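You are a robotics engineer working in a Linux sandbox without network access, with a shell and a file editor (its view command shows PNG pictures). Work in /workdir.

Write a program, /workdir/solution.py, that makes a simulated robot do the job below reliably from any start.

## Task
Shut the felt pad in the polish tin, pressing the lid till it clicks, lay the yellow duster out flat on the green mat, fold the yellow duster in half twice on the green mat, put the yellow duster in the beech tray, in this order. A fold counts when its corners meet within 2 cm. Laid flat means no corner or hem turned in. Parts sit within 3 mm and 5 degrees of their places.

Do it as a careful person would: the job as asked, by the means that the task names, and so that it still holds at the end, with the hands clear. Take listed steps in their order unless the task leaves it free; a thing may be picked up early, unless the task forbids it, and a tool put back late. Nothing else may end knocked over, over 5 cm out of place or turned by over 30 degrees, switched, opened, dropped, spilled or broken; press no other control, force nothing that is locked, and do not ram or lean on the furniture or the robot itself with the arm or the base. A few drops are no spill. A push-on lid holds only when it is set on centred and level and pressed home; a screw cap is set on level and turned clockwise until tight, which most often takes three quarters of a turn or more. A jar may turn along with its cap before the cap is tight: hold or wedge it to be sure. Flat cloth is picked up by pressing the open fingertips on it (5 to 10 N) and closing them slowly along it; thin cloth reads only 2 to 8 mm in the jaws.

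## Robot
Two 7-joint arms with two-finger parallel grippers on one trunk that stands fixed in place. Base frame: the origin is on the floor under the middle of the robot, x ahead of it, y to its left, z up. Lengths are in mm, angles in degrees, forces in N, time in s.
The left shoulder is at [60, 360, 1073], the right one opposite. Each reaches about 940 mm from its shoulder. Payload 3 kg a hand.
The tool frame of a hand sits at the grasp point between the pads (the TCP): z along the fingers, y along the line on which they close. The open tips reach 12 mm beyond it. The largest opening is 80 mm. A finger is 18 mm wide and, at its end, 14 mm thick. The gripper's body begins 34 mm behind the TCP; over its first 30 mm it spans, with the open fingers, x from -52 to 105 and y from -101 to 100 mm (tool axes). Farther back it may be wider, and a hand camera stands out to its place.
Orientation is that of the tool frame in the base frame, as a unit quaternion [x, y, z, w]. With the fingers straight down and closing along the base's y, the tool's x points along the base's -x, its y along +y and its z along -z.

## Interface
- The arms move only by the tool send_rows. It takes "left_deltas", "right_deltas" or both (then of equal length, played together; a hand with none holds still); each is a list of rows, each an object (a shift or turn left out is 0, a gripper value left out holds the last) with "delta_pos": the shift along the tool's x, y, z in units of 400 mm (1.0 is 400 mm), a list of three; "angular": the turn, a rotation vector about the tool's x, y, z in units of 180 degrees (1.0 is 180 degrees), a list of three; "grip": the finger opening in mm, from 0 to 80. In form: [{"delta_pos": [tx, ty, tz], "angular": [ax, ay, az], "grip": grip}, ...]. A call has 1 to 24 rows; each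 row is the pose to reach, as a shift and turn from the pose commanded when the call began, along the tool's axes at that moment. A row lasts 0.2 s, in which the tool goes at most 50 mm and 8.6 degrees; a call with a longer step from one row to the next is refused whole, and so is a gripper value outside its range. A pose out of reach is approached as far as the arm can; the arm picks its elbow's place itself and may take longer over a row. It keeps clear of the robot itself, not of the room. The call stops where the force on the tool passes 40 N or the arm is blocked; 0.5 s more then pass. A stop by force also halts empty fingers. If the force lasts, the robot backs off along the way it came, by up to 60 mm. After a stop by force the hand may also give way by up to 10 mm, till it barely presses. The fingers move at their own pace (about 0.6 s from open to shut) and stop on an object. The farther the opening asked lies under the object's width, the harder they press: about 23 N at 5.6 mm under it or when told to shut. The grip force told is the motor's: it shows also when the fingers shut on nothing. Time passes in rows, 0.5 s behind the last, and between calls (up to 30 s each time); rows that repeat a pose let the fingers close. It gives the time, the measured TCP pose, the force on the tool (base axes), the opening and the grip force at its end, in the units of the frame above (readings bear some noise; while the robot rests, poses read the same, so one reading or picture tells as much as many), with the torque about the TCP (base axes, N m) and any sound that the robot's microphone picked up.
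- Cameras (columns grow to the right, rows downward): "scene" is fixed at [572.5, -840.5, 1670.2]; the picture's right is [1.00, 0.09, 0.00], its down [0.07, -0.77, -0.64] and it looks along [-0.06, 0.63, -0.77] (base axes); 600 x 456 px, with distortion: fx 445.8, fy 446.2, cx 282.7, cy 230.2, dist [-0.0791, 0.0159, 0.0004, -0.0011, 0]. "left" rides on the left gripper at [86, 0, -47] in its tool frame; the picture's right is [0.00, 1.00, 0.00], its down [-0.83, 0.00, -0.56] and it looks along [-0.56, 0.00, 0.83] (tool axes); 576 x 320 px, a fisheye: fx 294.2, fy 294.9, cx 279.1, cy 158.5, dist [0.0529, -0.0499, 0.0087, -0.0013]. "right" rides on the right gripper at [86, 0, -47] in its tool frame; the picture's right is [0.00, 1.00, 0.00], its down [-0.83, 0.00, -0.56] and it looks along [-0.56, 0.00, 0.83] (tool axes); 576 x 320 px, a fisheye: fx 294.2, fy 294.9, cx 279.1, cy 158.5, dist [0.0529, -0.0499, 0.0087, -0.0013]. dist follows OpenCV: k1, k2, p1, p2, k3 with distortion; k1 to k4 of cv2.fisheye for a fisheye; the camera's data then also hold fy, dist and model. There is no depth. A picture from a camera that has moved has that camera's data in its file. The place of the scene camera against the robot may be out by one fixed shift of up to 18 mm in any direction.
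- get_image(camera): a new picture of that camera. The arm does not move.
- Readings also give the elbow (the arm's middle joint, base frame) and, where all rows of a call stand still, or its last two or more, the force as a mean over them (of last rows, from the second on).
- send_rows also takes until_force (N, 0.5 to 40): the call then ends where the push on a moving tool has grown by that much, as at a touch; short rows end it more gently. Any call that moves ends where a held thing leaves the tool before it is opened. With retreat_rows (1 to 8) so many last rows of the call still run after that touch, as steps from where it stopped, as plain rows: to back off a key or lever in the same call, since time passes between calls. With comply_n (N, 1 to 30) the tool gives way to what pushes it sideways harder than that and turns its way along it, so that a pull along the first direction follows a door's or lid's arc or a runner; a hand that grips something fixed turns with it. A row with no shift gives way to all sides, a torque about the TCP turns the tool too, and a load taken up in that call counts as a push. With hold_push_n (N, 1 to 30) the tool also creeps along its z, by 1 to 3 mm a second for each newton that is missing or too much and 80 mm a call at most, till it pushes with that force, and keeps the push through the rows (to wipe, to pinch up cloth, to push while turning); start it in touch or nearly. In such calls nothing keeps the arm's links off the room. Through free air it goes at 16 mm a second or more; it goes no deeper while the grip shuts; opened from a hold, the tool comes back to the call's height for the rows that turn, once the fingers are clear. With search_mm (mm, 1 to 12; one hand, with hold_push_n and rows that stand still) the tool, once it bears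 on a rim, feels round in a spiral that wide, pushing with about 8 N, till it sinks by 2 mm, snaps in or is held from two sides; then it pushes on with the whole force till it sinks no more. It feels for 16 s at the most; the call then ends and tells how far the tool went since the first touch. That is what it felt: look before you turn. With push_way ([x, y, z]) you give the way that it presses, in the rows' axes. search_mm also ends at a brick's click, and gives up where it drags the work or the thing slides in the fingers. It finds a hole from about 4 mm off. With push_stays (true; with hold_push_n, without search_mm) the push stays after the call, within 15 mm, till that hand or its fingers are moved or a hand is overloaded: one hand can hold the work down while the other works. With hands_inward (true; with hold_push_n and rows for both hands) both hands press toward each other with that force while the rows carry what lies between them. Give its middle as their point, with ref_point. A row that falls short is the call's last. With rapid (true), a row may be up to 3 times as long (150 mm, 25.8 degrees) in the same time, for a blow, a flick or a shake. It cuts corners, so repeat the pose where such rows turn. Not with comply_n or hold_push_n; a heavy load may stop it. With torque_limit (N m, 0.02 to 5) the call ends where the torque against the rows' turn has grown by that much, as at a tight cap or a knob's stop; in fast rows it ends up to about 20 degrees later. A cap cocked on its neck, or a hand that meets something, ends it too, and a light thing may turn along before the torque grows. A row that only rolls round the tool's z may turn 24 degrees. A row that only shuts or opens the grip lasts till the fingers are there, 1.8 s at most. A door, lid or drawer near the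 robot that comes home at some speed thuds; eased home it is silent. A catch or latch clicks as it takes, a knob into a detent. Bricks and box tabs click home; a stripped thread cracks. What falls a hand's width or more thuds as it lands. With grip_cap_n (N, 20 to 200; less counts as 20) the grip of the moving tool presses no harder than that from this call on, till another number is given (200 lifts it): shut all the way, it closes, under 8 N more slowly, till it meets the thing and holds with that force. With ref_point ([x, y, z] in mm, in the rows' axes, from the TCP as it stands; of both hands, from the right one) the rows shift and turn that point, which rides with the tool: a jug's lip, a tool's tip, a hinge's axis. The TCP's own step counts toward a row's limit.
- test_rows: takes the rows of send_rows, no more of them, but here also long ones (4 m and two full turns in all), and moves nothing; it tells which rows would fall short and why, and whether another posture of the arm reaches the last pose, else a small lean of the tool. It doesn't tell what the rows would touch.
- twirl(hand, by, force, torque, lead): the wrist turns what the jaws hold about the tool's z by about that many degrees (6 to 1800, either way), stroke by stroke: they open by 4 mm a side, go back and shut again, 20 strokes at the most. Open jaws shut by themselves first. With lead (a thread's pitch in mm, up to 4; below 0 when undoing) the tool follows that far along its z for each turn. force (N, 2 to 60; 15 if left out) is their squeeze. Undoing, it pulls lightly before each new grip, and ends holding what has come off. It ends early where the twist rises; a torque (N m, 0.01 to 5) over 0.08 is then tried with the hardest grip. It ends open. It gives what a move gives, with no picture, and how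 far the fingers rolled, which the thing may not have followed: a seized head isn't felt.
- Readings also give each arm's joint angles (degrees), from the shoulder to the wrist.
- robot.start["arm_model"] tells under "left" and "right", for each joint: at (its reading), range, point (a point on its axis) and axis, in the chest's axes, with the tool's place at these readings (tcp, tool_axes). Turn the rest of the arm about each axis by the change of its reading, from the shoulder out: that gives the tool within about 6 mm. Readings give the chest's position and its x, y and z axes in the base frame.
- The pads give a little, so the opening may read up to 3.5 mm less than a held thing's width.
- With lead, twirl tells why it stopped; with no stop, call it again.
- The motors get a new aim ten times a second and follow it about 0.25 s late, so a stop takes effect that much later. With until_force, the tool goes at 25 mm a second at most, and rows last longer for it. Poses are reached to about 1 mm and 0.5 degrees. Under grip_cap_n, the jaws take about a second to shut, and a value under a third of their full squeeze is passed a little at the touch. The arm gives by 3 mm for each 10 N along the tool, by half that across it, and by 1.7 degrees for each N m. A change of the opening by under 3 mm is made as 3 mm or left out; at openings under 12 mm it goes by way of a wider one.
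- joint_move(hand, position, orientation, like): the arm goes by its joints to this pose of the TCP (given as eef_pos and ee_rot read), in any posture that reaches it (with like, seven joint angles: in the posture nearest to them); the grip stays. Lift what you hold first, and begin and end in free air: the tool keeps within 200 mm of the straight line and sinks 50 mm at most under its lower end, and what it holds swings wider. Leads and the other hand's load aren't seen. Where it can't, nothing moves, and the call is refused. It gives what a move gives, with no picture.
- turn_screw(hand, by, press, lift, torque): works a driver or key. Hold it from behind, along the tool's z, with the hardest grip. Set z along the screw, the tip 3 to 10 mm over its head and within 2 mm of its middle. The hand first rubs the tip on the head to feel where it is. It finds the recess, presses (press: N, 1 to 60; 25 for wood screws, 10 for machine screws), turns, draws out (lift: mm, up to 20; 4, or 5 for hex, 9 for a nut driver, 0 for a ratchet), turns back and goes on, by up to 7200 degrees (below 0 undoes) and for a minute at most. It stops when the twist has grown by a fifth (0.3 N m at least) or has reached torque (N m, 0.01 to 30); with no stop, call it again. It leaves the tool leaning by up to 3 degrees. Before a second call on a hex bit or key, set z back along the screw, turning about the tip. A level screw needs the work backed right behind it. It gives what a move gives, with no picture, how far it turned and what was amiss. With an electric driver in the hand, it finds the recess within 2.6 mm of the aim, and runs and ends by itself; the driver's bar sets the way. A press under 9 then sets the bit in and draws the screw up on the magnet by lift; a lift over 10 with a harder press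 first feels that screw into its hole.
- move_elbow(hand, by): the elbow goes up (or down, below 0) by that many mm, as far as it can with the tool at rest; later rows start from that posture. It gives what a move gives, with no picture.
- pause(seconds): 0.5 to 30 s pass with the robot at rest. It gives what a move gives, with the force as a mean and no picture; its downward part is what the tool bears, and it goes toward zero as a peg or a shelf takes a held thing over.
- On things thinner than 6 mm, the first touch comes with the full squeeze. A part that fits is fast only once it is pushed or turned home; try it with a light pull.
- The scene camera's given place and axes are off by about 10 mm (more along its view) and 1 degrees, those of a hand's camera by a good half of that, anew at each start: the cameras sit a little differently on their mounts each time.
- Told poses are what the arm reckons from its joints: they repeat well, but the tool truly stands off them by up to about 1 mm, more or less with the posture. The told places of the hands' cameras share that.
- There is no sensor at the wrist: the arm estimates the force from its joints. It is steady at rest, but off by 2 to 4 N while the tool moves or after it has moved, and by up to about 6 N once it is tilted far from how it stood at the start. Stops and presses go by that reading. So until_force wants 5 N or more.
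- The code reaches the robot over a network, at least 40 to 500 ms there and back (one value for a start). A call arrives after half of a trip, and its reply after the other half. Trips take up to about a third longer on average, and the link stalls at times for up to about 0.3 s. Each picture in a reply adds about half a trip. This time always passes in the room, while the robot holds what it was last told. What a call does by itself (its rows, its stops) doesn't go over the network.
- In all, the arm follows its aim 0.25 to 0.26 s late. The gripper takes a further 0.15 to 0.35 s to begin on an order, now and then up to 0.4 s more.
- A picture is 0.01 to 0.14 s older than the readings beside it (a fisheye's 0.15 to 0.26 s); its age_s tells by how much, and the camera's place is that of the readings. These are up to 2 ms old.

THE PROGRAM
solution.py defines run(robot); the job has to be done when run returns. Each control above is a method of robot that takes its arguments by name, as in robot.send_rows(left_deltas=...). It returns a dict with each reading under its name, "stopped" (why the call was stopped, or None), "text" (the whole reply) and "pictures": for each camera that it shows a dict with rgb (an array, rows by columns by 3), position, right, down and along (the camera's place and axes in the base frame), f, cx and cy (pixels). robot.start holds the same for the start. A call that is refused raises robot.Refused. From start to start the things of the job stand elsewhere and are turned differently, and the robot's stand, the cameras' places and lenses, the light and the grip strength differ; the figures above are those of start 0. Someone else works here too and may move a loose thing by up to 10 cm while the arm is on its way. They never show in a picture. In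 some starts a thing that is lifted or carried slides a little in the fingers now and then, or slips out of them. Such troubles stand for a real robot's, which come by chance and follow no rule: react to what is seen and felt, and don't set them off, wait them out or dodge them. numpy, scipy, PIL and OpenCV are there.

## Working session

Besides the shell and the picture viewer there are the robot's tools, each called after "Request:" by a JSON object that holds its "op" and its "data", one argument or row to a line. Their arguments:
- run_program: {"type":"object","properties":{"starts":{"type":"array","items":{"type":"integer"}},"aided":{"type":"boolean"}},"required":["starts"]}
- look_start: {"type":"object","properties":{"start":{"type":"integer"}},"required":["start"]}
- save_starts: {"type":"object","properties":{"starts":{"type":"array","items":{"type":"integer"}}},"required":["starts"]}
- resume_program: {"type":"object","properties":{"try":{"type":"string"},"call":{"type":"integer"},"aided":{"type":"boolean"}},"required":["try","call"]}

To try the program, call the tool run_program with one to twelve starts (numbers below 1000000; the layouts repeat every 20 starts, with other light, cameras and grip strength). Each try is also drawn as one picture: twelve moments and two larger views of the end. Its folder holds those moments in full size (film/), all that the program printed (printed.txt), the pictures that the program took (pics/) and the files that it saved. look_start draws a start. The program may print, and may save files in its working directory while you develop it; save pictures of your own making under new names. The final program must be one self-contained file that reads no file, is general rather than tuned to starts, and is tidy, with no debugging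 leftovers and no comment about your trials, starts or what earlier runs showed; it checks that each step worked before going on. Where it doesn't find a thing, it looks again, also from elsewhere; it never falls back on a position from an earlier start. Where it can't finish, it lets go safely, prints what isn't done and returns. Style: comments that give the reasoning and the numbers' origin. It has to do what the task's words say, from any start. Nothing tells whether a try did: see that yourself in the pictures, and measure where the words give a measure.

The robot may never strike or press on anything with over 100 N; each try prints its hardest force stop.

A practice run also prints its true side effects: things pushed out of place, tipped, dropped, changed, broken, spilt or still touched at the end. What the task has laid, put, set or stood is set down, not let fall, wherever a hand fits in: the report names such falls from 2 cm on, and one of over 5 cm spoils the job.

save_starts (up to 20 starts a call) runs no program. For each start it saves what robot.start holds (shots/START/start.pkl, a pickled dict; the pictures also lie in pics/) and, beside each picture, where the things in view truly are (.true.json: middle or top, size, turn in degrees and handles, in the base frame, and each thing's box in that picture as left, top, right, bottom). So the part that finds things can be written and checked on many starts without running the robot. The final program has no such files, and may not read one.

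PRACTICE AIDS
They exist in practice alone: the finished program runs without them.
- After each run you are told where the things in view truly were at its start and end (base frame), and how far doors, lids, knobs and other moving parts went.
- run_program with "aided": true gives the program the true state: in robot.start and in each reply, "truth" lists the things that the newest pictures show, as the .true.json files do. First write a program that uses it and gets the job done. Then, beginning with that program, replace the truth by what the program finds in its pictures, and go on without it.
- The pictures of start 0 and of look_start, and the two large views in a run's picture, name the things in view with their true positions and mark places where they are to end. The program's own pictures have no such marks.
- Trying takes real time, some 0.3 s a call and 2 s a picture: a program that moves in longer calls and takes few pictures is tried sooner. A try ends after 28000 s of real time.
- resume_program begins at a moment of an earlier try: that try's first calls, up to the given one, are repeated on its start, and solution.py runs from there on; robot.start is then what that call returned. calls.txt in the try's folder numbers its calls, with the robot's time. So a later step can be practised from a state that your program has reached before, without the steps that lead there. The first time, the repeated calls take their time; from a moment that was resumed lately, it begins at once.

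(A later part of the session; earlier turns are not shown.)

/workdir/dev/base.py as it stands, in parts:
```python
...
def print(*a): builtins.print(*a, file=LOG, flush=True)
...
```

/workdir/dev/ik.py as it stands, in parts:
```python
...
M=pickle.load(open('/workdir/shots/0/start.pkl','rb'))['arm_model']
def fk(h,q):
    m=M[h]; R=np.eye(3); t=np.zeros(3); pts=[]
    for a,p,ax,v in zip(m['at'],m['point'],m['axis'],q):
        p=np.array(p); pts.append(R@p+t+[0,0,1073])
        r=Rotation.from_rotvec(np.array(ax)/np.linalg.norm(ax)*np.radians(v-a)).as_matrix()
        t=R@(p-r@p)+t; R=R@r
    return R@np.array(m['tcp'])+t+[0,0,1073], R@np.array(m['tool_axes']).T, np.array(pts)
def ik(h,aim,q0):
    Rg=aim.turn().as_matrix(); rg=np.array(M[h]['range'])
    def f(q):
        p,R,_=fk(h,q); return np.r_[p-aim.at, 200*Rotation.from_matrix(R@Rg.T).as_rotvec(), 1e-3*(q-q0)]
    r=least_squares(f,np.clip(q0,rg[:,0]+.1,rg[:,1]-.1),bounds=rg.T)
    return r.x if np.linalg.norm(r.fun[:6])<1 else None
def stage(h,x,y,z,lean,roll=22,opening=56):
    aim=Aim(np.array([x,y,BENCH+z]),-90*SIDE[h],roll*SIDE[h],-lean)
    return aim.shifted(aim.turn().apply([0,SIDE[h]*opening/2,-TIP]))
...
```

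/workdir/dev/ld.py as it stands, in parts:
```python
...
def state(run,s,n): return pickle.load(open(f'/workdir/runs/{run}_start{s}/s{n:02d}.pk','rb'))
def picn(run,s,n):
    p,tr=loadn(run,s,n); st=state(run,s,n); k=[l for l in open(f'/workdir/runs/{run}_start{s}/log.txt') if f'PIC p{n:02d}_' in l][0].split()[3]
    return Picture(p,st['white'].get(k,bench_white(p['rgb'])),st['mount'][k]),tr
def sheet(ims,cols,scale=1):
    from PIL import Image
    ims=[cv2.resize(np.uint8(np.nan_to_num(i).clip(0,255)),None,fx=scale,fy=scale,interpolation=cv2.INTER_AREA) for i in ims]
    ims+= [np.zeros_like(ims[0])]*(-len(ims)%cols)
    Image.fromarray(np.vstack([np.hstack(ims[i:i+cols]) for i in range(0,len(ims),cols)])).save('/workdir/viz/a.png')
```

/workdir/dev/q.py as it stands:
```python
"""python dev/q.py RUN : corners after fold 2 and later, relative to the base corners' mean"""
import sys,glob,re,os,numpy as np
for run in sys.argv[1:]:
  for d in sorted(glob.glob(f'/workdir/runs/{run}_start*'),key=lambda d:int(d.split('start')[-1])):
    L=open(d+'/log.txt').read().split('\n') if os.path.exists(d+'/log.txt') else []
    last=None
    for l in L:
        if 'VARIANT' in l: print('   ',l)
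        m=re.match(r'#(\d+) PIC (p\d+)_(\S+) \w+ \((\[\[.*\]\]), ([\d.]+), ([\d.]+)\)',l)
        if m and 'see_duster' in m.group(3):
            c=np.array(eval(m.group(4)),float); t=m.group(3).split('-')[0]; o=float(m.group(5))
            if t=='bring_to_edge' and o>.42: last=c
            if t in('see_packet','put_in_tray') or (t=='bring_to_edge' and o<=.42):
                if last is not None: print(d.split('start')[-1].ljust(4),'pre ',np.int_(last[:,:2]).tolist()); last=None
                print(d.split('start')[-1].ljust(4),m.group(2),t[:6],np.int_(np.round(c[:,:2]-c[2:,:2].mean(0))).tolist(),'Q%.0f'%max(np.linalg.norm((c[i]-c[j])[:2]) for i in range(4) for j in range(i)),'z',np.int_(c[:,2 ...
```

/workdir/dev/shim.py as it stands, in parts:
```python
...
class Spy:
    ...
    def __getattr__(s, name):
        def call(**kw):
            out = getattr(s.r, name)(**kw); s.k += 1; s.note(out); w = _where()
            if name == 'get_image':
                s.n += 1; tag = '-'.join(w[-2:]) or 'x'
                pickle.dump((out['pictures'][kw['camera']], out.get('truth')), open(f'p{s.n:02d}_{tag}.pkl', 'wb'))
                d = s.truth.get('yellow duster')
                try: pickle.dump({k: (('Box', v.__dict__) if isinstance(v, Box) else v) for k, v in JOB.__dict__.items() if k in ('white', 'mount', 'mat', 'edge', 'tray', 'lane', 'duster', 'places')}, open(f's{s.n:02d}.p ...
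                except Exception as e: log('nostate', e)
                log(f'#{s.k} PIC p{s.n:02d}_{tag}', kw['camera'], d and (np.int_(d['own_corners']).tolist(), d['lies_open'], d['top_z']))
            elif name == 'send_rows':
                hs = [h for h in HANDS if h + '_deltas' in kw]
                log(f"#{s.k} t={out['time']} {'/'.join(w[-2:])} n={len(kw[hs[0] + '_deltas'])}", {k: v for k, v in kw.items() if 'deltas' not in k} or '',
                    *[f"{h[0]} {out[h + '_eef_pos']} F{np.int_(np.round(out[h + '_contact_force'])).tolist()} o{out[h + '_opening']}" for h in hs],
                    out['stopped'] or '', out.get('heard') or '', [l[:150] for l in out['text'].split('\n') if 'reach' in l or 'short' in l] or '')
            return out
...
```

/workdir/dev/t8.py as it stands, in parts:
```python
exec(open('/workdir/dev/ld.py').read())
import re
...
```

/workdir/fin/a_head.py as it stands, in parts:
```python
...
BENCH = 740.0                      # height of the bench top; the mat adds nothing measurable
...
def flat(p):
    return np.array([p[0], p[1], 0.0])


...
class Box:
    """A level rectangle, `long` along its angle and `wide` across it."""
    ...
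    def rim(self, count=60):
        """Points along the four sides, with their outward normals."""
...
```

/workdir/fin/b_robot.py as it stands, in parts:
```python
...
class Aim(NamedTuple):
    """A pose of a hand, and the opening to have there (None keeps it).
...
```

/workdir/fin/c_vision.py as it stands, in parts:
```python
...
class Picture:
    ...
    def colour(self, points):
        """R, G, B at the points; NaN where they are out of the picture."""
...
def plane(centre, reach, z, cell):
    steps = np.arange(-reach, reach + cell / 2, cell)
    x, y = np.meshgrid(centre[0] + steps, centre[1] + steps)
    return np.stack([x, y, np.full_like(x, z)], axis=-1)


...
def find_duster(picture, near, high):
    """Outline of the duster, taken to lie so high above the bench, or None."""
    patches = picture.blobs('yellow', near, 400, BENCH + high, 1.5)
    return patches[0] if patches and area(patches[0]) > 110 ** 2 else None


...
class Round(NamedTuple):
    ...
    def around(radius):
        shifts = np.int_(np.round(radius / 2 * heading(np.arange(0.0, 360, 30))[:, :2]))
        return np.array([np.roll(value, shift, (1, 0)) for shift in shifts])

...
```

```bash
cd /workdir; python dev/rep.py 037; python dev/q.py 037 | grep -v bring_
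```

```text
0    p31flat[280,408,421,0.93] p32flat[296,418,434,0.97] p33flat[301,430,433,0.99] p34flat[301,430,433,0.99] p35h[6,6] p36h[8,6] hook[2.8, 2.5] p37Q22 p39Q21 hook[4.8] p40Q20 
      Done.
1    p33flat[257,403,407,0.91] p34flat[278,417,421,0.96] p35flat[296,436,419,0.99] p36flat[297,435,421,0.98] p37h[8,11] p38h[6,12] hook[2.9, 2.5] p39Q12 p41Q11 hook[6.5] p42Q14 
      Done.
2    p34flat[250,392,417,0.91] p35flat[289,416,432,0.98] p36flat[304,436,431,1.0] p37flat[304,436,431,1.0] p38flat[303,433,429,1.0] p39h[5,9] p40h[4,9] hook[2.6, 2.4] p41Q11 p43Q11 hook[7.0] p44Q15 
      Done.
3    p34flat[271,416,412,0.93] p35flat[297,420,436,0.99] p36flat[303,434,435,1.0] p37flat[302,431,431,1.0] p38h[6,5] p39h[2,5] p40h[5,5] hook[0.0, 2.5] SHORT#248stand_aside/fly SHORT#249stand_aside/fly SHORT#250stand_aside/fly p41h[1,6] p42h[5,5] p43h[4,5] hook[2.2, 2.4] p44Q135 p46Q133 hook[7.9] p47Q250 
      Stopped: the duster does not lie in even quarters. [put it in the tray]
8    p34flat[260,398,408,0.89] p35flat[285,402,420,0.92] p36flat[298,440,423,1.0] p37flat[298,440,423,1.0] p38h[10,8] p39h[9,9] hook[2.9, 2.6] p40Q11 p42Q8 hook[6.5] p43Q14 
      Done.
9    p35flat[259,403,399,0.88] p36flat[294,421,433,0.98] p37flat[305,440,429,1.0] p38flat[303,437,428,1.0] p39h[7,8] p40h[7,8] hook[2.8, 2.5] p41Q7 p43Q6 hook[6.7] p44Q9 
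      Trying again: the lid is not in the jaws. | Done.
12   p33flat[248,390,418,0.91] p34flat[279,410,428,0.96] p35flat[304,439,427,1.0] p36flat[301,436,424,1.0] p37h[7,11] p38h[6,10] hook[2.6, 2.6] p39Q12 p41Q12 hook[7.0] p42Q8 
      Done.
13   p34flat[280,409,416,0.94] p35flat[297,417,434,0.98] p36flat[303,432,434,1.0] p37flat[303,432,434,1.0] p38h[5,4] p39h[4,6] hook[2.6, 2.6] p40Q11 p42Q11 hook[4.3] p43Q12 
      Done.
15   p33flat[280,413,421,0.95] p34flat[294,417,434,1.0] p35flat[304,435,433,1.0] p36flat[303,432,431,1.0] p37h[4,7] p38h[15,6] hook[1.9, 2.7] SHORT#232stand_aside/fly SHORT#233stand_aside/fly SHORT#234stand_aside/fly p39h[14,11] p40h[13,11] hook[2.3, 2.7] SHORT#262fold_twice SHORT#263fold_twice SHORT#264fold_twice SHORT#268let_go/rise SHORT#269fly/rise SHORT#270see_tray/fly SHORT#271see_tray/fly SHORT#272see_tray/fly SHORT#273fly/rise SHORT#274fly/rise SHORT#275fly/rise SHORT#277see_tray/fly SHORT#278see_tray/fly SHORT#279see_tray/fly SHORT#280fly/rise SHORT#281fly/rise SHORT#282fly/rise SHORT#284see_tray/fly SHORT#285see_tray/fly SHORT#286see_tray/fly SHORT#287fly/rise SHORT#288fly/rise SHORT#289fly/rise 
      Stopped: a place is out of reach. [fold it again]
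16   p33flat[248,391,395,0.85] p34flat[294,418,434,0.98] p35flat[306,436,431,1.0] p36flat[306,436,431,1.0] p37h[8,6] p38h[6,6] hook[2.6, 2.6] p39Q5 p41Q6 hook[5.2] p42Q6 
      Done.
17   p37flat[258,402,405,0.9] p38flat[283,419,419,0.97] p39flat[283,419,419,0.97] p40flat[298,438,418,0.99] p41flat[300,435,420,0.99] p42h[8,10] p43h[7,11] hook[2.5, 2.5] p44Q12 p46Q12 hook[4.5] p47Q139 
      Stopped: the duster does not lie in even quarters. [put it in the tray]
18   p33flat[257,396,418,0.9] p34flat[288,413,433,0.97] p35flat[304,436,431,1.0] p36flat[304,436,431,1.0] p37h[3,7] p38h[1,6] hook[2.6, 2.4] p39Q9 p41Q11 hook[6.8] p42Q13 
      Done.
    VARIANT 20 0
0    pre  [[301, 75], [293, 76], [602, 70], [600, 64]]
0    p37 see_pa [[-18, 2], [-2, 2], [-2, 8], [2, -8]] Q22 z [7, 7, 1, 1] top 27.0
0    p40 see_pa [[2, 17], [2, 3], [8, 1], [-8, -1]] Q20 z [13, 12, 7, 7] top 38.0
    VARIANT 20 30
1    pre  [[239, 69], [244, 72], [552, 70], [542, 63]]
1    p39 see_pa [[-4, 3], [-2, 6], [4, 5], [-4, -5]] Q12 z [6, 4, 2, 1] top 29.0
1    p42 see_pa [[10, 2], [8, 0], [4, -4], [-4, 4]] Q14 z [22, 21, 9, 7] top 37.0
    VARIANT 15 0
2    pre  [[290, 72], [293, 75], [600, 70], [595, 63]]
2    p41 see_pa [[-6, 0], [-2, 2], [0, 6], [0, -6]] Q11 z [7, 4, 2, 1] top 24.0
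2    p44 see_pa [[6, 12], [5, 7], [5, -2], [-5, 2]] Q15 z [13, 12, 12, 8] top 27.0
    VARIANT 15 30
3    pre  [[289, 15], [285, 16], [556, 18], [553, 14]]
3    p44 see_pa [[-131, -29], [-65, 3], [-1, 8], [1, -8]] Q135 z [19, 13, 1, 1] top 37.0
3    p47 see_pa [[-27, 244], [2, 65], [7, -4], [-7, 4]] Q250 z [29, 13, 7, 7] top 44.0
    VARIANT 20 0
8    pre  [[288, 108], [297, 109], [602, 109], [594, 106]]
8    p40 see_pa [[-6, -2], [-6, -2], [4, 2], [-4, -2]] Q11 z [7, 4, 2, 1] top 21.0
8    p43 see_pa [[5, 10], [3, 10], [2, -4], [-2, 4]] Q14 z [14, 12, 8, 7] top 29.0
    VARIANT 20 30
9    pre  [[340, 18], [346, 21], [654, 19], [647, 16]]
9    p41 see_pa [[0, 1], [2, 2], [2, 3], [-2, -3]] Q7 z [5, 4, 3, 1] top 27.0
9    p44 see_pa [[6, 2], [2, -2], [3, -2], [-3, 2]] Q9 z [9, 9, 7, 7] top 39.0
    VARIANT 15 0
12   pre  [[341, 74], [346, 77], [653, 73], [646, 66]]
12   p39 see_pa [[3, 0], [5, 0], [2, 6], [-2, -6]] Q12 z [5, 3, 2, 1] top 39.0
12   p42 see_pa [[6, 0], [2, -2], [2, -2], [-2, 2]] Q8 z [20, 20, 7, 7] top 39.0
    VARIANT 15 30
13   pre  [[341, 70], [341, 74], [649, 71], [645, 67]]
13   p40 see_pa [[2, 3], [6, 6], [2, 2], [-2, -2]] Q11 z [7, 6, 4, 1] top 33.0
13   p43 see_pa [[5, -3], [3, -8], [2, -3], [-2, 3]] Q12 z [12, 11, 9, 7] top 32.0
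    VARIANT 20 30
16   pre  [[289, 72], [294, 76], [601, 69], [595, 68]]
16   p39 see_pa [[-2, 0], [1, 2], [2, 2], [-2, -2]] Q5 z [6, 4, 2, 1] top 23.0
16   p42 see_pa [[3, 2], [1, 0], [3, 0], [-3, 0]] Q6 z [21, 22, 20, 7] top 35.0
    VARIANT 20 0
17   pre  [[340, 122], [346, 126], [652, 123], [643, 117]]
17   p44 see_pa [[4, 0], [8, 1], [2, 5], [-2, -5]] Q12 z [6, 4, 2, 1] top 29.0
17   p47 see_pa [[13, -86], [13, -85], [11, -51], [-11, 51]] Q139 z [14, 10, 7, 7] top 42.0
    VARIANT 20 30
18   pre  [[341, 72], [342, 73], [650, 74], [646, 69]]
18   p39 see_pa [[-2, 4], [4, 4], [0, 4], [0, -4]] Q9 z [7, 5, 2, 1] top 25.0
18   p42 see_pa [[10, 4], [4, -2], [2, -2], [-2, 2]] Q13 z [10, 10, 8, 7] top 33.0
```

```bash
cd /workdir && cat > dev/top.py <<'E'
"""python dev/top.py RUN s:n ... : top views of pictures around the duster with true corners and the edge"""
exec(open('/workdir/dev/ld.py').read())
ims=[]; run=sys.argv[1]
for a in sys.argv[2:]:
    s,n=map(int,a.split(':')); pic,tr=picn(run,s,n); st=state(run,s,n); d=tr['yellow duster']; c=np.array(d['own_corners']); m=np.array(d['centre'])
    g=plane(m,200,BENCH+4,1.0); im=np.nan_to_num(pic.colour(g)); im=np.ascontiguousarray((im*(190/np.percentile(im,85))).clip(0,255))
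    px=lambda p:(int(p[0]-m[0]+200),int(p[1]-m[1]+200))
    for i,p in enumerate(c): cv2.circle(im,px(p),2,((255,0,0),(0,0,255),(255,0,255),(0,0,0))[i],-1)
    cv2.line(im,px([st['edge'],m[1]-200]),px([st['edge'],m[1]+200]),(255,255,255),1)
    im=np.ascontiguousarray(im[::-1]); cv2.putText(im,a,(5,15),0,.5,(255,0,0),1); ims.append(im)
sheet(ims,4)
E
python dev/top.py 037 3:38 3:40 3:41 3:43 15:37 15:38 15:39 15:40 17:46 0:36 0:37 0:39; grep -A14 "PIC p40" runs/037_start3/log.txt | cut -c1-200;  grep -A12 "PIC p38" runs/037_start15/log.txt | cut -c1-200; grep -A10 "PIC p46" runs/037_start17/log.txt | cut -c1-200
```

```text
#234 PIC p40_bring_to_edge-see_duster left ([[285, 14, 709], [280, 13, 709], [567, 21, 744], [562, 19, 741]], 0.48, 756.0)
#235 t=342.6 hook/fly n=5  l [424.8, 41.2, 960.0] F[2, -1, 0] o79.6   
#237 t=349.2 hook/fly n=10  r [423.9, -144.8, 959.8] F[0, 1, 0] o80.0   
#239 t=354.9 fold_twice/hook n=4  l [372.1, 4.0, 832.7] F[0, -1, 0] o67.6 r [371.8, -106.2, 833.0] F[-1, -1, 2] o68.0   
#240 t=357.0 fold_twice/hook n=7  l [298.0, 3.9, 750.9] F[1, -1, 1] o67.6 r [297.9, -105.6, 749.9] F[0, 3, 1] o68.0   
#241 t=359.0 fold_twice/hook n=7  l [322.7, 3.7, 750.8] F[-2, -2, 1] o68.0 r [322.9, -105.7, 751.1] F[-3, 2, -1] o68.2   
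#242 t=361.6 fold_twice/hook n=10  l [337.2, 4.4, 773.2] F[0, -3, -1] o67.6 r [336.5, -105.4, 774.2] F[0, 2, 0] o68.0   
#243 t=364.9 fold_twice/hook n=14 {'grip_cap_n': 40} l [305.8, 3.8, 763.4] F[3, -2, 0] o0.0 r [306.5, -105.5, 763.9] F[1, 2, 4] o2.5   
#244 t=366.1 fold_twice/unhook n=1 {'grip_cap_n': 40} l [305.8, 3.8, 763.4] F[3, -2, 0] o40.0 r [306.7, -105.5, 762.9] F[2, 1, 1] o39.4   
#245 t=367.2 fold_twice/unhook n=2  l [293.3, 3.5, 763.5] F[3, -2, 0] o40.0 r [294.5, -105.4, 763.0] F[0, 2, 2] o39.4   
#246 t=368.1 fold_twice/unhook n=2  l [313.6, 3.9, 833.0] F[1, -1, 0] o40.0 r [314.5, -105.5, 832.9] F[0, 0, 0] o39.4   
#247 t=369.8 fly/rise n=2  r [313.6, -105.0, 879.6] F[0, -1, -1] o39.4   
#248 t=371.6 stand_aside/fly n=11  r [399.2, -284.9, 945.5] F[-1, 0, 1] o39.4   ['right hand out of reach, approached as far as the arm can: row 6 (row 6: joint 5, 6 at its end (1 is at the shoulder);
#249 t=372.4 stand_aside/fly n=10  r [401.0, -288.7, 945.4] F[-1, 2, 0] o39.4   ['right hand out of reach, approached as far as the arm can: row 1 (row 1: joint 5, 6 at its end (1 is at the shoulder);
#250 t=373.1 stand_aside/fly n=10  r [402.7, -292.5, 945.8] F[2, 1, 1] o39.4   ['right hand out of reach, approached as far as the arm can: row 1 (row 1: joint 5, 6 at its end (1 is at the shoulder); 
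#217 PIC p38_bring_to_edge-see_duster left ([[256, 22, 741], [242, 18, 738], [552, 16, 743], [547, 12, 741]], 0.53, 757.0)
#218 t=331.3 hook/fly n=5  l [375.1, 46.3, 960.1] F[0, 0, 1] o80.2   
#220 t=338.4 hook/fly n=11  r [373.7, -139.8, 960.2] F[0, 0, 0] o30.4   
#222 t=343.7 fold_twice/hook n=4  l [322.0, 8.9, 832.5] F[0, -1, -1] o68.0 r [321.4, -100.6, 831.6] F[0, 0, -2] o68.4   
#223 t=346.0 fold_twice/hook n=7  l [246.8, 9.0, 750.6] F[0, 0, -1] o68.0 r [246.8, -101.1, 751.4] F[-1, 0, 0] o68.4   
#224 t=346.8 fold_twice/hook n=1  l [248.4, 8.6, 750.5] F[1, -1, -1] o68.0 r [247.7, -100.4, 751.4] F[0, -1, 0] o68.4   
#225 t=349.0 fold_twice/hook n=7  l [273.1, 8.9, 750.6] F[1, 0, -2] o68.0 r [273.4, -100.3, 750.4] F[-1, 0, 0] o68.4   
#226 t=351.7 fold_twice/hook n=10  l [285.1, 8.8, 773.6] F[0, 0, -2] o68.0 r [285.4, -100.9, 773.5] F[-1, 0, -1] o68.4   
#227 t=355.1 fold_twice/hook n=14 {'grip_cap_n': 40} l [256.0, 9.2, 763.2] F[2, -1, 0] o1.9 r [255.2, -100.1, 763.1] F[1, -1, 0] o2.7   
#228 t=356.4 fold_twice/unhook n=1 {'grip_cap_n': 40} l [256.1, 9.3, 763.2] F[2, -1, -1] o39.9 r [255.2, -100.1, 763.1] F[1, -1, 0] o39.5   
#229 t=357.4 fold_twice/unhook n=2  l [243.5, 9.0, 763.3] F[1, -1, -1] o39.9 r [243.4, -100.4, 763.1] F[0, 0, -1] o39.5   
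#230 t=359.0 fold_twice/unhook n=2  l [262.7, 9.1, 832.6] F[-1, 0, 0] o39.9 r [262.1, -99.9, 833.3] F[-1, 0, 0] o39.5   
#231 t=360.1 fly/rise n=2  r [262.5, -100.3, 880.0] F[1, 0, -1] o39.5   
#268 PIC p46_bring_to_edge-see_duster left ([[323, -38, 736], [320, -39, 732], [327, -44, 730], [330, -33, 732]], 0.27, 766.0)
#269 t=385.3 stand_aside/fly n=10  l [481.6, 392.5, 1011.1] F[0, 0, 0] o79.5   
#270 t=388.6 hook/fly n=10  r [474.2, -7.9, 960.9] F[0, 0, -1] o60.0   
#272 t=393.2 put_in_tray/hook n=4  r [420.1, 32.5, 832.7] F[1, 0, 0] o68.0   
#273 t=395.2 put_in_tray/hook n=7  r [346.4, 31.7, 750.5] F[1, 1, 1] o68.0   
#274 t=397.1 put_in_tray/hook n=7  r [371.8, 32.9, 751.6] F[0, -2, -1] o68.0   
#275 t=399.7 put_in_tray/hook n=10  r [384.0, 32.8, 773.9] F[0, -1, -1] o68.0   
#276 t=403.5 put_in_tray/hook n=14 {'grip_cap_n': 40} r [354.5, 31.6, 763.2] F[1, 0, -1] o4.5   
#277 t=405.1 _put/put_in_tray n=5  r [372.6, 33.1, 799.6] F[-1, 0, 0] o4.5   
#278 t=410.5 _put/put_in_tray n=24  r [467.3, -4.4, 949.8] F[0, 0, 0] o4.5   
#279 t=412.4 _put/put_in_tray n=7  r [521.5, -131.1, 950.4] F[0, 1, -1] o4.5   
```

View /workdir/viz/a.png

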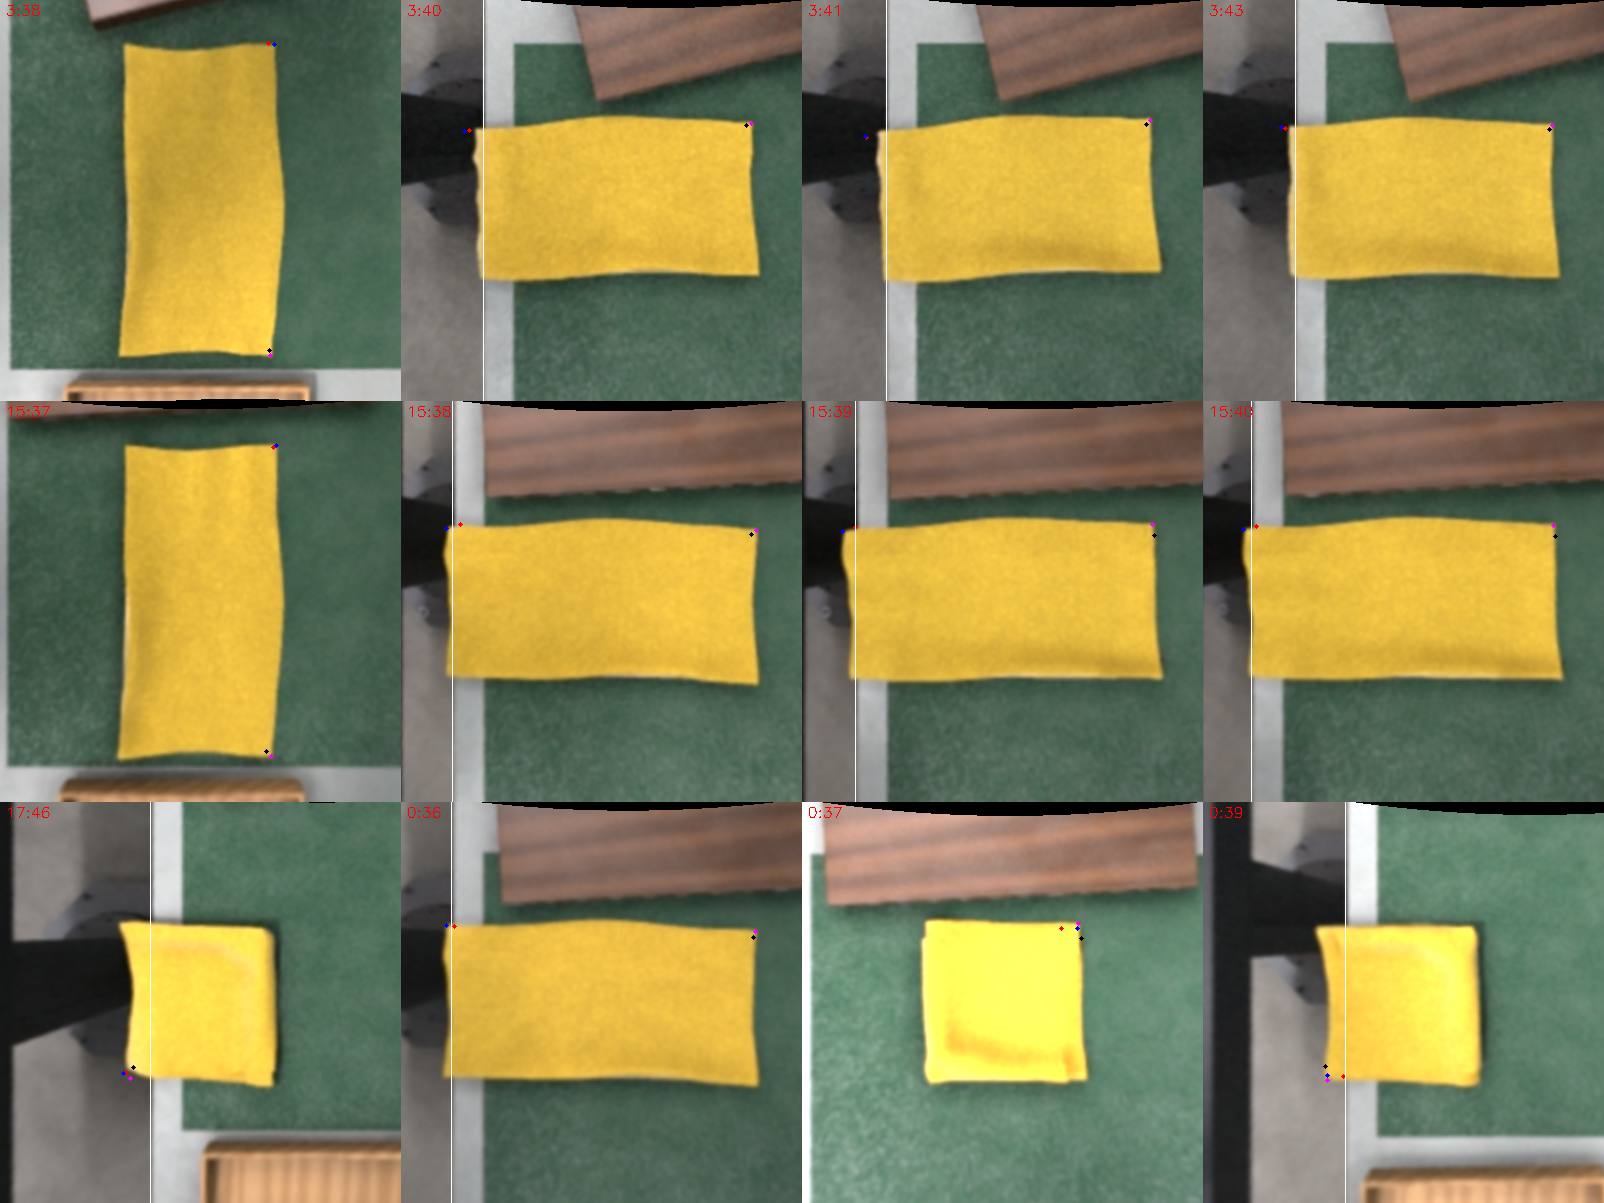

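```bash
cd /workdir && sed -n '/PIC p38/,/PIC p40/p' runs/037_start3/log.txt | cut -c1-170; grep -A40 "PIC p40" runs/037_start15/log.txt | cut -c1-330 | sed -n 1,22p; python - <<'E'
exec(open('/workdir/dev/ld.py').read())
for s,n in ((3,38),(3,39),(3,40),(15,37),(15,38),(0,35),(0,36),(12,37),(12,38)):
    pic,tr=picn('037',s,n); st=state('037',s,n)
    o=find_duster(pic,flat(tr['yellow duster']['centre']),4); b=Box.around(o); rim=o-b.centre
    a,c=(b.along,b.across) if b.long>200 else (b.across,-b.along)
    print(s,n,'edge %.1f'%st['edge'],b.centre[:2],'%.1f %.0f %.0f'%(b.angle,b.long,b.wide),[ (round(float((rim@a)[abs(rim@c-k)<8].min()+b.centre@a)),round(float((rim@a)[abs(rim@c-k)<8].max()+b.centre@a))) for k in (55,0,-55)])
E
```

```text
#216 PIC p38_fold_twice-see_duster right ([[589, 27, 741], [595, 26, 743], [591, -285, 744], [590, -280, 741]], 0.51, 756.0)
#217 t=314.6 stand_aside/fly n=11  r [479.9, -529.6, 1011.6] F[0, 1, 0] o80.0   
#218 t=319.2 slide/land n=19  l [525.1, -130.5, 785.9] F[0, 0, 1] o79.6   
#219 t=319.9 slide/land n=1  l [523.2, -129.1, 786.5] F[1, -1, 0] o79.6   
#220 t=321.3 slide/land n=4  l [522.9, -129.4, 755.9] F[0, -1, 1] o79.6   
#221 t=325.1 slide/press n=16 {'hold_push_n': 5} l [445.0, -54.7, 753.8] F[4, -1, 3] o79.6   
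#222 t=326.0 bring_to_edge/slide n=2  l [443.9, -54.6, 811.3] F[0, -2, -1] o79.6   
#223 t=327.1 fly/rise n=2  l [443.7, -55.3, 880.2] F[1, -2, -2] o79.6   
#224 t=328.9 see_duster/fly n=6  l [479.6, -54.8, 1110.5] F[0, 1, -1] o79.6   
#226 PIC p39_bring_to_edge-see_duster left ([[335, 35, 741], [337, 36, 742], [604, -4, 744], [599, -6, 741]], 0.49, 772.0)
#227 t=332.4 slide/land n=9  l [447.7, -61.1, 785.8] F[0, -1, 1] o79.6   
#228 t=333.6 slide/land n=3  l [449.5, -60.8, 756.4] F[1, -1, 1] o79.6   
#229 t=335.1 slide/press n=5 {'hold_push_n': 5} l [421.9, -54.6, 753.8] F[3, -2, 3] o79.6   
#230 t=336.2 bring_to_edge/slide n=2  l [420.4, -53.8, 812.0] F[0, -1, -2] o79.6   
#231 t=337.2 fly/rise n=2  l [420.4, -54.1, 880.0] F[2, -1, 0] o79.6   
#232 t=338.9 see_duster/fly n=6  l [478.8, -53.9, 1110.3] F[-1, 0, 0] o79.6   
#234 PIC p40_bring_to_edge-see_duster left ([[285, 14, 709], [280, 13, 709], [567, 21, 744], [562, 19, 741]], 0.48, 756.0)
#249 PIC p40_bring_to_edge-see_duster left ([[253, 18, 741], [240, 15, 738], [550, 19, 742], [552, 8, 741]], 0.53, 757.0)
#250 t=388.1 hook/fly n=5  l [373.5, 38.8, 960.4] F[1, 0, 0] o80.2   
#252 t=391.5 hook/fly n=9  r [372.9, -145.7, 959.7] F[0, -1, 0] o39.5   
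#254 t=395.6 fold_twice/hook n=4  l [321.9, 1.9, 831.8] F[2, 0, 0] o68.0 r [321.4, -107.0, 833.5] F[0, 0, -1] o67.6   
#255 t=397.6 fold_twice/hook n=7  l [247.3, 1.2, 751.1] F[0, 0, 0] o68.0 r [246.9, -108.4, 750.0] F[-1, -1, 0] o67.6   
#256 t=398.5 fold_twice/hook n=1  l [247.4, 1.3, 750.8] F[0, 1, 0] o68.0 r [248.7, -108.2, 750.9] F[-1, -2, -1] o67.6   
#257 t=399.4 fold_twice/hook n=1  l [248.2, 0.5, 750.6] F[0, 0, 0] o68.0 r [247.2, -108.3, 751.1] F[0, -1, -1] o67.6   
#258 t=401.4 fold_twice/hook n=7  l [272.4, 2.3, 751.2] F[0, 0, -1] o68.0 r [272.5, -107.4, 750.8] F[-1, -1, -1] o67.6   
#259 t=404.1 fold_twice/hook n=10  l [285.4, 1.0, 773.0] F[0, 0, -2] o68.0 r [285.6, -108.2, 773.1] F[-1, 0, -2] o67.6   
#260 t=407.5 fold_twice/hook n=14 {'grip_cap_n': 40} l [256.1, 1.0, 763.6] F[2, 1, 3] o2.3 r [255.7, -108.4, 762.9] F[1, -1, 0] o2.7   
#261 t=409.3 fold_twice n=5  l [273.9, 2.5, 798.9] F[1, 0, -2] o1.9 r [273.1, -107.3, 800.5] F[-1, -1, -1] o2.7   
#262 t=411.8 fold_twice n=18  l [410.6, 7.6, 854.8] F[-1, 0, 0] o1.9 r [393.0, -103.9, 859.8] F[-1, 0, -1] o2.7   ['right hand out of reach, approached as far as the arm can: row 9 (row 9: joint 3, 6 at its end (1 is at the shoulder); short by 19.0 mm and 3.0 degree']
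#263 t=412.7 fold_twice n=8  l [423.9, 7.4, 844.6] F[-2, -3, 1] o1.9 r [394.5, -103.0, 858.7] F[0, 2, -2] o2.7   ['right hand out of reach, approached as far as the arm can: row 1 (row 1: joint 3, 6 at its end (1 is at the shoulder); short by 19.0 mm and 3.0 degree']
#264 t=413.7 fold_twice n=8  l [435.6, 5.8, 835.5] F[-4, -7, 2] o1.9 r [396.1, -101.6, 857.5] F[3, 7, -2] o2.7   ['right hand out of reach, approached as far as the arm can: row 1 (row 1: joint 3, 6 at its end (1 is at the shoulder); short by 18.0 mm and 3.0 degree']
#265 t=415.4 let_go n=5  l [435.3, 6.4, 784.6] F[-2, -6, 0] o1.9 r [395.4, -102.6, 786.0] F[1, 6, 1] o2.7   
#266 t=417.8 let_go n=1 {'grip_cap_n': 40} l [434.4, 5.6, 783.6] F[1, 1, 0] o39.9 r [395.7, -101.6, 785.7] F[-1, 0, 1] o39.5   
#267 t=419.0 let_go/rise n=3  l [436.9, 8.6, 880.9] F[1, 1, -1] o39.9   
#268 t=420.4 let_go/rise n=3  r [394.5, -105.1, 860.9] F[-1, -1, 0] o39.5   ['right hand out of reach, approached as far as the arm can: row 3 (row 3: joint 3, 6 at its end (1 is at the shoulder); short by 19.0 mm and 0.0 degree']
#269 t=421.3 fly/rise n=1  r [392.9, -105.5, 864.0] F[-1, 0, -1] o39.5   ['right hand out of reach, approached as far as the arm can: row 1 (row 1: joint 3, 6 at its end (1 is at the shoulder); short by 16.0 mm and 0.0 degree']
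#270 t=422.6 see_tray/fly n=13  r [392.8, -115.1, 869.9] F[0, -1, -1] o79.4   ['right hand out of reach, approached as far as the arm can: row 1 (row 1: joint 3, 6 at its end (1 is at the shoulder); short by 20.0 mm and 5.0 degree']
#271 t=423.5 see_tray/fly n=23  r [393.8, -122.2, 874.6] F[-1, -1, -2] o79.4   ['right hand out of reach, approached as far as the arm can: row 1 (row 1: joint 3, 6 at its end (1 is at the shoulder); short by 9.0 mm and 2.0 degrees']
#272 t=424.4 see_tray/fly n=23  r [393.4, -126.4, 876.4] F[-1, -1, 0] o79.4   ['right hand out of reach, approached as far as the arm can: row 1 (row 1: joint 3, 6 at its end (1 is at the shoulder); short by 13.0 mm and 3.0 degree']
3 38 edge 299.2 [ 523.6 -129.7] -0.9 162 314 [(-278, 31), (-273, 30), (-275, 36)]
3 39 edge 299.2 [449.  -60.5] -7.0 310 165 [(319, 601), (312, 600), (298, 607)]
3 40 edge 299.2 [431.  -52.8] 1.6 282 163 [(288, 568), (291, 565), (291, 570)]
15 37 edge 248.7 [ 475.1 -133.1] -1.2 163 318 [(-280, 32), (-273, 30), (-277, 36)]
15 38 edge 248.7 [394.8 -53.4] -1.2 321 164 [(235, 552), (242, 549), (244, 556)]
0 35 edge 298.6 [526.1 -75.1] -0.9 162 320 [(-225, 87), (-217, 88), (-219, 93)]
0 36 edge 298.6 [445.9   0.6] -1.4 321 164 [(285, 600), (291, 600), (291, 606)]
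12 37 edge 347.6 [571.6 -26.9] -0.6 162 321 [(-180, 129), (-173, 133), (-177, 139)]
12 38 edge 347.6 [494.1   2.3] -1.1 319 164 [(336, 651), (341, 648), (340, 653)]
```

```bash
cd /workdir && sed -n '218,222p;250,254p' runs/037_start15/calls.txt | cut -c1-400; sed -n '/PIC p38/,/PIC p40/p' runs/037_start15/log.txt | cut -c1-260 | sed -n 13,32p; cat dev/layouts.py | head -30; sed -n 1,60p dev/ik.py
```

```text
218 331.3 s send_rows
219 334.8 s joint_move
220 338.4 s send_rows
221 342.1 s joint_move
222 343.7 s send_rows
250 388.1 s send_rows
251 389.1 s joint_move
252 391.5 s send_rows
253 393.1 s joint_move
254 395.6 s send_rows
#231 t=360.1 fly/rise n=2  r [262.5, -100.3, 880.0] F[1, 0, -1] o39.5   
#232 t=362.0 stand_aside/fly n=11  r [377.1, -284.0, 947.0] F[0, -1, -2] o39.5   ['right hand out of reach, approached as far as the arm can: row 6 (row 6: joint 5, 6 at its end (1 is at the shoulder); short by 10.0 mm and 1.0 degree']
#233 t=362.9 stand_aside/fly n=11  r [378.5, -288.9, 946.8] F[0, -1, -1] o39.5   ['right hand out of reach, approached as far as the arm can: row 1 (row 1: joint 5, 6 at its end (1 is at the shoulder); short by 15.0 mm and 1.0 degree']
#234 t=363.8 stand_aside/fly n=11  r [381.4, -292.3, 947.1] F[-1, 0, 0] o39.5   ['right hand out of reach, approached as far as the arm can: row 1 (row 1: joint 5, 6 at its end (1 is at the shoulder); short by 14.0 mm and 1.0 degree']
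#236 t=368.7 stand_aside/fly n=1  r [480.4, -453.9, 1009.9] F[0, 0, 0] o39.5   
#237 t=369.7 fly/rise n=2  l [263.4, 8.3, 879.5] F[1, 0, -1] o39.9   
#238 t=372.7 see_duster/fly n=8  l [428.0, -53.3, 1111.1] F[-1, -1, -1] o80.2   
#240 PIC p39_fold_twice-see_duster left ([[248, 20, 741], [235, 16, 737], [545, 23, 742], [547, 12, 741]], 0.53, 756.0)
#241 t=377.4 slide/land n=9  l [390.8, -53.6, 785.5] F[-1, 1, -1] o80.2   
#242 t=378.2 slide/land n=1  l [392.1, -51.7, 785.2] F[0, -1, 0] o80.2   
#243 t=379.5 slide/land n=3  l [392.1, -52.2, 756.3] F[0, 1, -2] o80.2   
#244 t=380.9 slide/press n=4 {'hold_push_n': 5} l [397.4, -55.5, 754.3] F[0, 0, 5] o79.8   
#245 t=382.0 bring_to_edge/slide n=2  l [398.7, -54.6, 812.8] F[2, 1, -1] o80.2   
#246 t=383.1 fly/rise n=2  l [398.9, -55.4, 879.8] F[0, 0, 0] o80.2   
#247 t=384.9 see_duster/fly n=6  l [429.2, -55.2, 1110.0] F[1, 0, -1] o80.2   
#249 PIC p40_bring_to_edge-see_duster left ([[253, 18, 741], [240, 15, 738], [550, 19, 742], [552, 8, 741]], 0.53, 757.0)
import json,numpy as np
def layout(i):
    T={}
    for c in ['scene','left','right']:
        for t in json.load(open(f'/workdir/shots/{i}/pics/000_{c}.true.json'))['things']:
            n=t['name']
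            if n=='beech tray' and 'top' in t: n='traytop'
            if 'ash' in n: n+=str(t['centre'][0])
            T.setdefault(n,t)
    return T
def rect(c,size,yaw):
    a=np.radians(yaw); R=np.array([[np.cos(a),-np.sin(a)],[np.sin(a),np.cos(a)]])
    return np.array([[sx*size[0]/2,sy*size[1]/2] for sx,sy in [(-1,-1),(1,-1),(1,1),(-1,1)]])@R.T+np.array(c[:2])
import pickle
exec(open('/workdir/fin/a_head.py').read()); exec(open('/workdir/fin/b_robot.py').read())
np.set_printoptions(precision=0,suppress=True,linewidth=170)
M=pickle.load(open('/workdir/shots/0/start.pkl','rb'))['arm_model']
def fk(h,q):
    m=M[h]; R=np.eye(3); t=np.zeros(3); pts=[]
    for a,p,ax,v in zip(m['at'],m['point'],m['axis'],q):
        p=np.array(p); pts.append(R@p+t+[0,0,1073])
        r=Rotation.from_rotvec(np.array(ax)/np.linalg.norm(ax)*np.radians(v-a)).as_matrix()
        t=R@(p-r@p)+t; R=R@r
    return R@np.array(m['tcp'])+t+[0,0,1073], R@np.array(m['tool_axes']).T, np.array(pts)
def ik(h,aim,q0):
    Rg=aim.turn().as_matrix(); rg=np.array(M[h]['range'])
    def f(q):
        p,R,_=fk(h,q); return np.r_[p-aim.at, 200*Rotation.from_matrix(R@Rg.T).as_rotvec(), 1e-3*(q-q0)]
    r=least_squares(f,np.clip(q0,rg[:,0]+.1,rg[:,1]-.1),bounds=rg.T)
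    return r.x if np.linalg.norm(r.fun[:6])<1 else None
def stage(h,x,y,z,lean,roll=22,opening=56):
    aim=Aim(np.array([x,y,BENCH+z]),-90*SIDE[h],roll*SIDE[h],-lean)
    return aim.shifted(aim.turn().apply([0,SIDE[h]*opening/2,-TIP]))
if __name__=='__main__':
    rng=np.random.default_rng(0)
    for h,y,lean in (('left',49,12),('right',-56,8.4)):
        rg=np.array(M[h]['range']); S=[]
        for i in range(150):
            q=ik(h,stage(h,219,y,-12,lean),rng.uniform(rg[:,0],rg[:,1]))
            if q is not None and abs(q[0])<110 and all(np.abs(q-s).max()>15 for s in S): S.append(q)
        print(h)
        for q in sorted(S,key=lambda q:q[4]):
            P=fk(h,q)[2]; print(q,'el',P[3],'wr',P[4],'j7',P[6], 'r', np.hypot(*P[4][:2]).round())
```

```bash
cd /workdir && python - <<'E'
exec(open('/workdir/dev/ik.py').read().split("if __name__")[0])
print(M['right']['range']); print(M['left']['range'])
rng=np.random.default_rng(0)
def fam(h,aim,n=60):
    rg=np.array(M[h]['range']); S=[]
    for i in range(n):
        q=ik(h,aim,rng.uniform(rg[:,0],rg[:,1]))
        if q is not None and abs(q[0])<110 and all(np.abs(q-s).max()>12 for s in S): S.append(q)
    return sorted(S,key=lambda q:q[2])
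for nm,aim in (('ready',Aim(np.array([373,-145,960.]),90)),('hook',stage('right',219,-105,-12,8.4,20,68)),('stuck',Aim(np.array([393,-104,860.]),90,-5,-8.4)),('end',Aim(np.array([520,-104,770.]),90,20,-8.4))):
    print(nm)
    for q in fam('right',aim): print('  ',q,fk('right',q)[2][3])
E
```

```text
[[-164.0, 164.0], [-99.0, 99.0], [-164.0, 164.0], [6.0, 174.0], [-164.0, 164.0], [-33.0, 179.0], [-209.0, 119.0]]
[[-164.0, 164.0], [-99.0, 99.0], [-164.0, 164.0], [6.0, 174.0], [-164.0, 164.0], [-33.0, 179.0], [-209.0, 119.0]]
ready
   [108. -61. -73. 152. -62.  72. -11.] [ 215. -589. 1246.]
   [ 91. -34. -59. 155. -38.  51. -27.] [ 132. -502. 1358.]
   [ 65. -22. -32. 157. -17.  43. -43.] [  76. -428. 1392.]
   [ 47. -20. -14. 157.  -7.  42. -50.] [  54. -396. 1398.]
   [ 25. -19.  10. 157.   5.  42. -59.] [  28. -359. 1398.]
   [-19. -32.  56. 155.  35.  49. -82.] [ -39. -254. 1366.]
   [ -50.  -99.   73.  150.   80.  106. -110.] [ -80.  -66. 1047.]
   [-68.  73. 106. 151. -68.  83.  -6.] [ 243. -606. 1184.]
   [-61.  99. 107. 150. -80. 106.  -1.] [ 284. -597. 1047.]
   [-79.  47. 111. 153. -51.  61. -18.] [ 176. -552. 1310.]
   [-97.  29. 129. 156. -31.  47. -33.] [ 110. -474. 1375.]
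hook
   [  37.   19.   11.  155. -138.   18.   93.] [ 193. -239. 1346.]
   [   9.   22.   35.  158. -133.   26.   80.] [ 234. -286. 1339.]
   [ -49.   75.   62.  166. -136.   72.   34.] [ 320. -552. 1117.]
   [ -40.   59.   64.  164. -131.   59.   45.] [ 330. -487. 1206.]
   [-14. -74. 124. 162. 129.  45. -95.] [-231. -219. 1116.]
   [ -24.  -61.  125.  159.  130.   33. -107.] [-186. -175. 1184.]
   [  7. -99. 131. 166. 134.  68. -74.] [-249. -334.  970.]
   [-103.  -21.  159.  151. -153.   10.  119.] [ 132. -186. 1340.]
stuck
   [  68.   24.  -42.  129. -137.  -31.   82.] [ 181. -211. 1337.]
   [ 64.   3. -23. 158.  22.  12. -71.] [ 129. -293. 1385.]
   [  40.   20.   -8.  125. -164.  -27.  109.] [ 208. -250. 1343.]
   [ 39.   2.   0. 158.  17.  11. -68.] [ 134. -299. 1385.]
   [ 13.   3.  25. 158.  13.  11. -64.] [ 138. -306. 1385.]
   [  -3.   26.   48.  127.  146.  -29. -201.] [ 251. -309. 1333.]
   [-21.   4.  57. 158.   2.  10. -56.] [ 149. -320. 1385.]
   [-38.   8.  70. 158. -16.  11. -43.] [ 166. -344. 1382.]
   [-55.  33.  79. 152. -67.  29.  -8.] [ 234. -466. 1328.]
   [-59.  53.  83. 151. -81.  47.  -2.] [ 265. -540. 1253.]
   [-62.  87.  86. 151. -97.  77.  -1.] [ 280. -601. 1083.]
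   [ -46.  -99.   92.  151.  105.   95. -106.] [ -99.  -79. 1021.]
   [ -46.  -83.   92.  151.   98.   81. -109.] [ -97.  -76. 1107.]
   [ -48.  -59.   95.  150.   88.   59. -110.] [ -63. -101. 1229.]
   [ -51.  -37.   98.  151.   76.   39. -107.] [  -0. -155. 1320.]
   [-83.  -5. 126. 157.  31.  13. -78.] [ 118. -278. 1384.]
end
   [  91.   87.  -79.  113.   92.  100. -110.] [ 134.  -42. 1075.]
   [  86.   70.  -69.  113.   79.   85. -109.] [ 157.  -59. 1154.]
   [ 50.  37. -25. 117.  41.  52. -93.] [ 247. -191. 1280.]
   [ 26.  33.  -1. 119.  24.  45. -82.] [ 278. -253. 1291.]
   [  2.  36.  23. 119.   3.  42. -68.] [ 306. -320. 1284.]
   [-21.  47.  45. 119. -24.  45. -50.] [ 333. -403. 1247.]
   [-32.  58.  56. 117. -41.  52. -39.] [ 344. -456. 1204.]
   [-47.  99.  81. 113. -80.  86. -23.] [ 330. -534. 1011.]
   [ -91.  -79.  105.  113.   87.   93. -110.] [ 143.  -46. 1110.]
   [ -96.  -66.  114.  113.   76.   81. -109.] [ 164.  -66. 1170.]
   [-107.  -50.  130.  115.   61.   66. -104.] [ 202. -116. 1237.]
```

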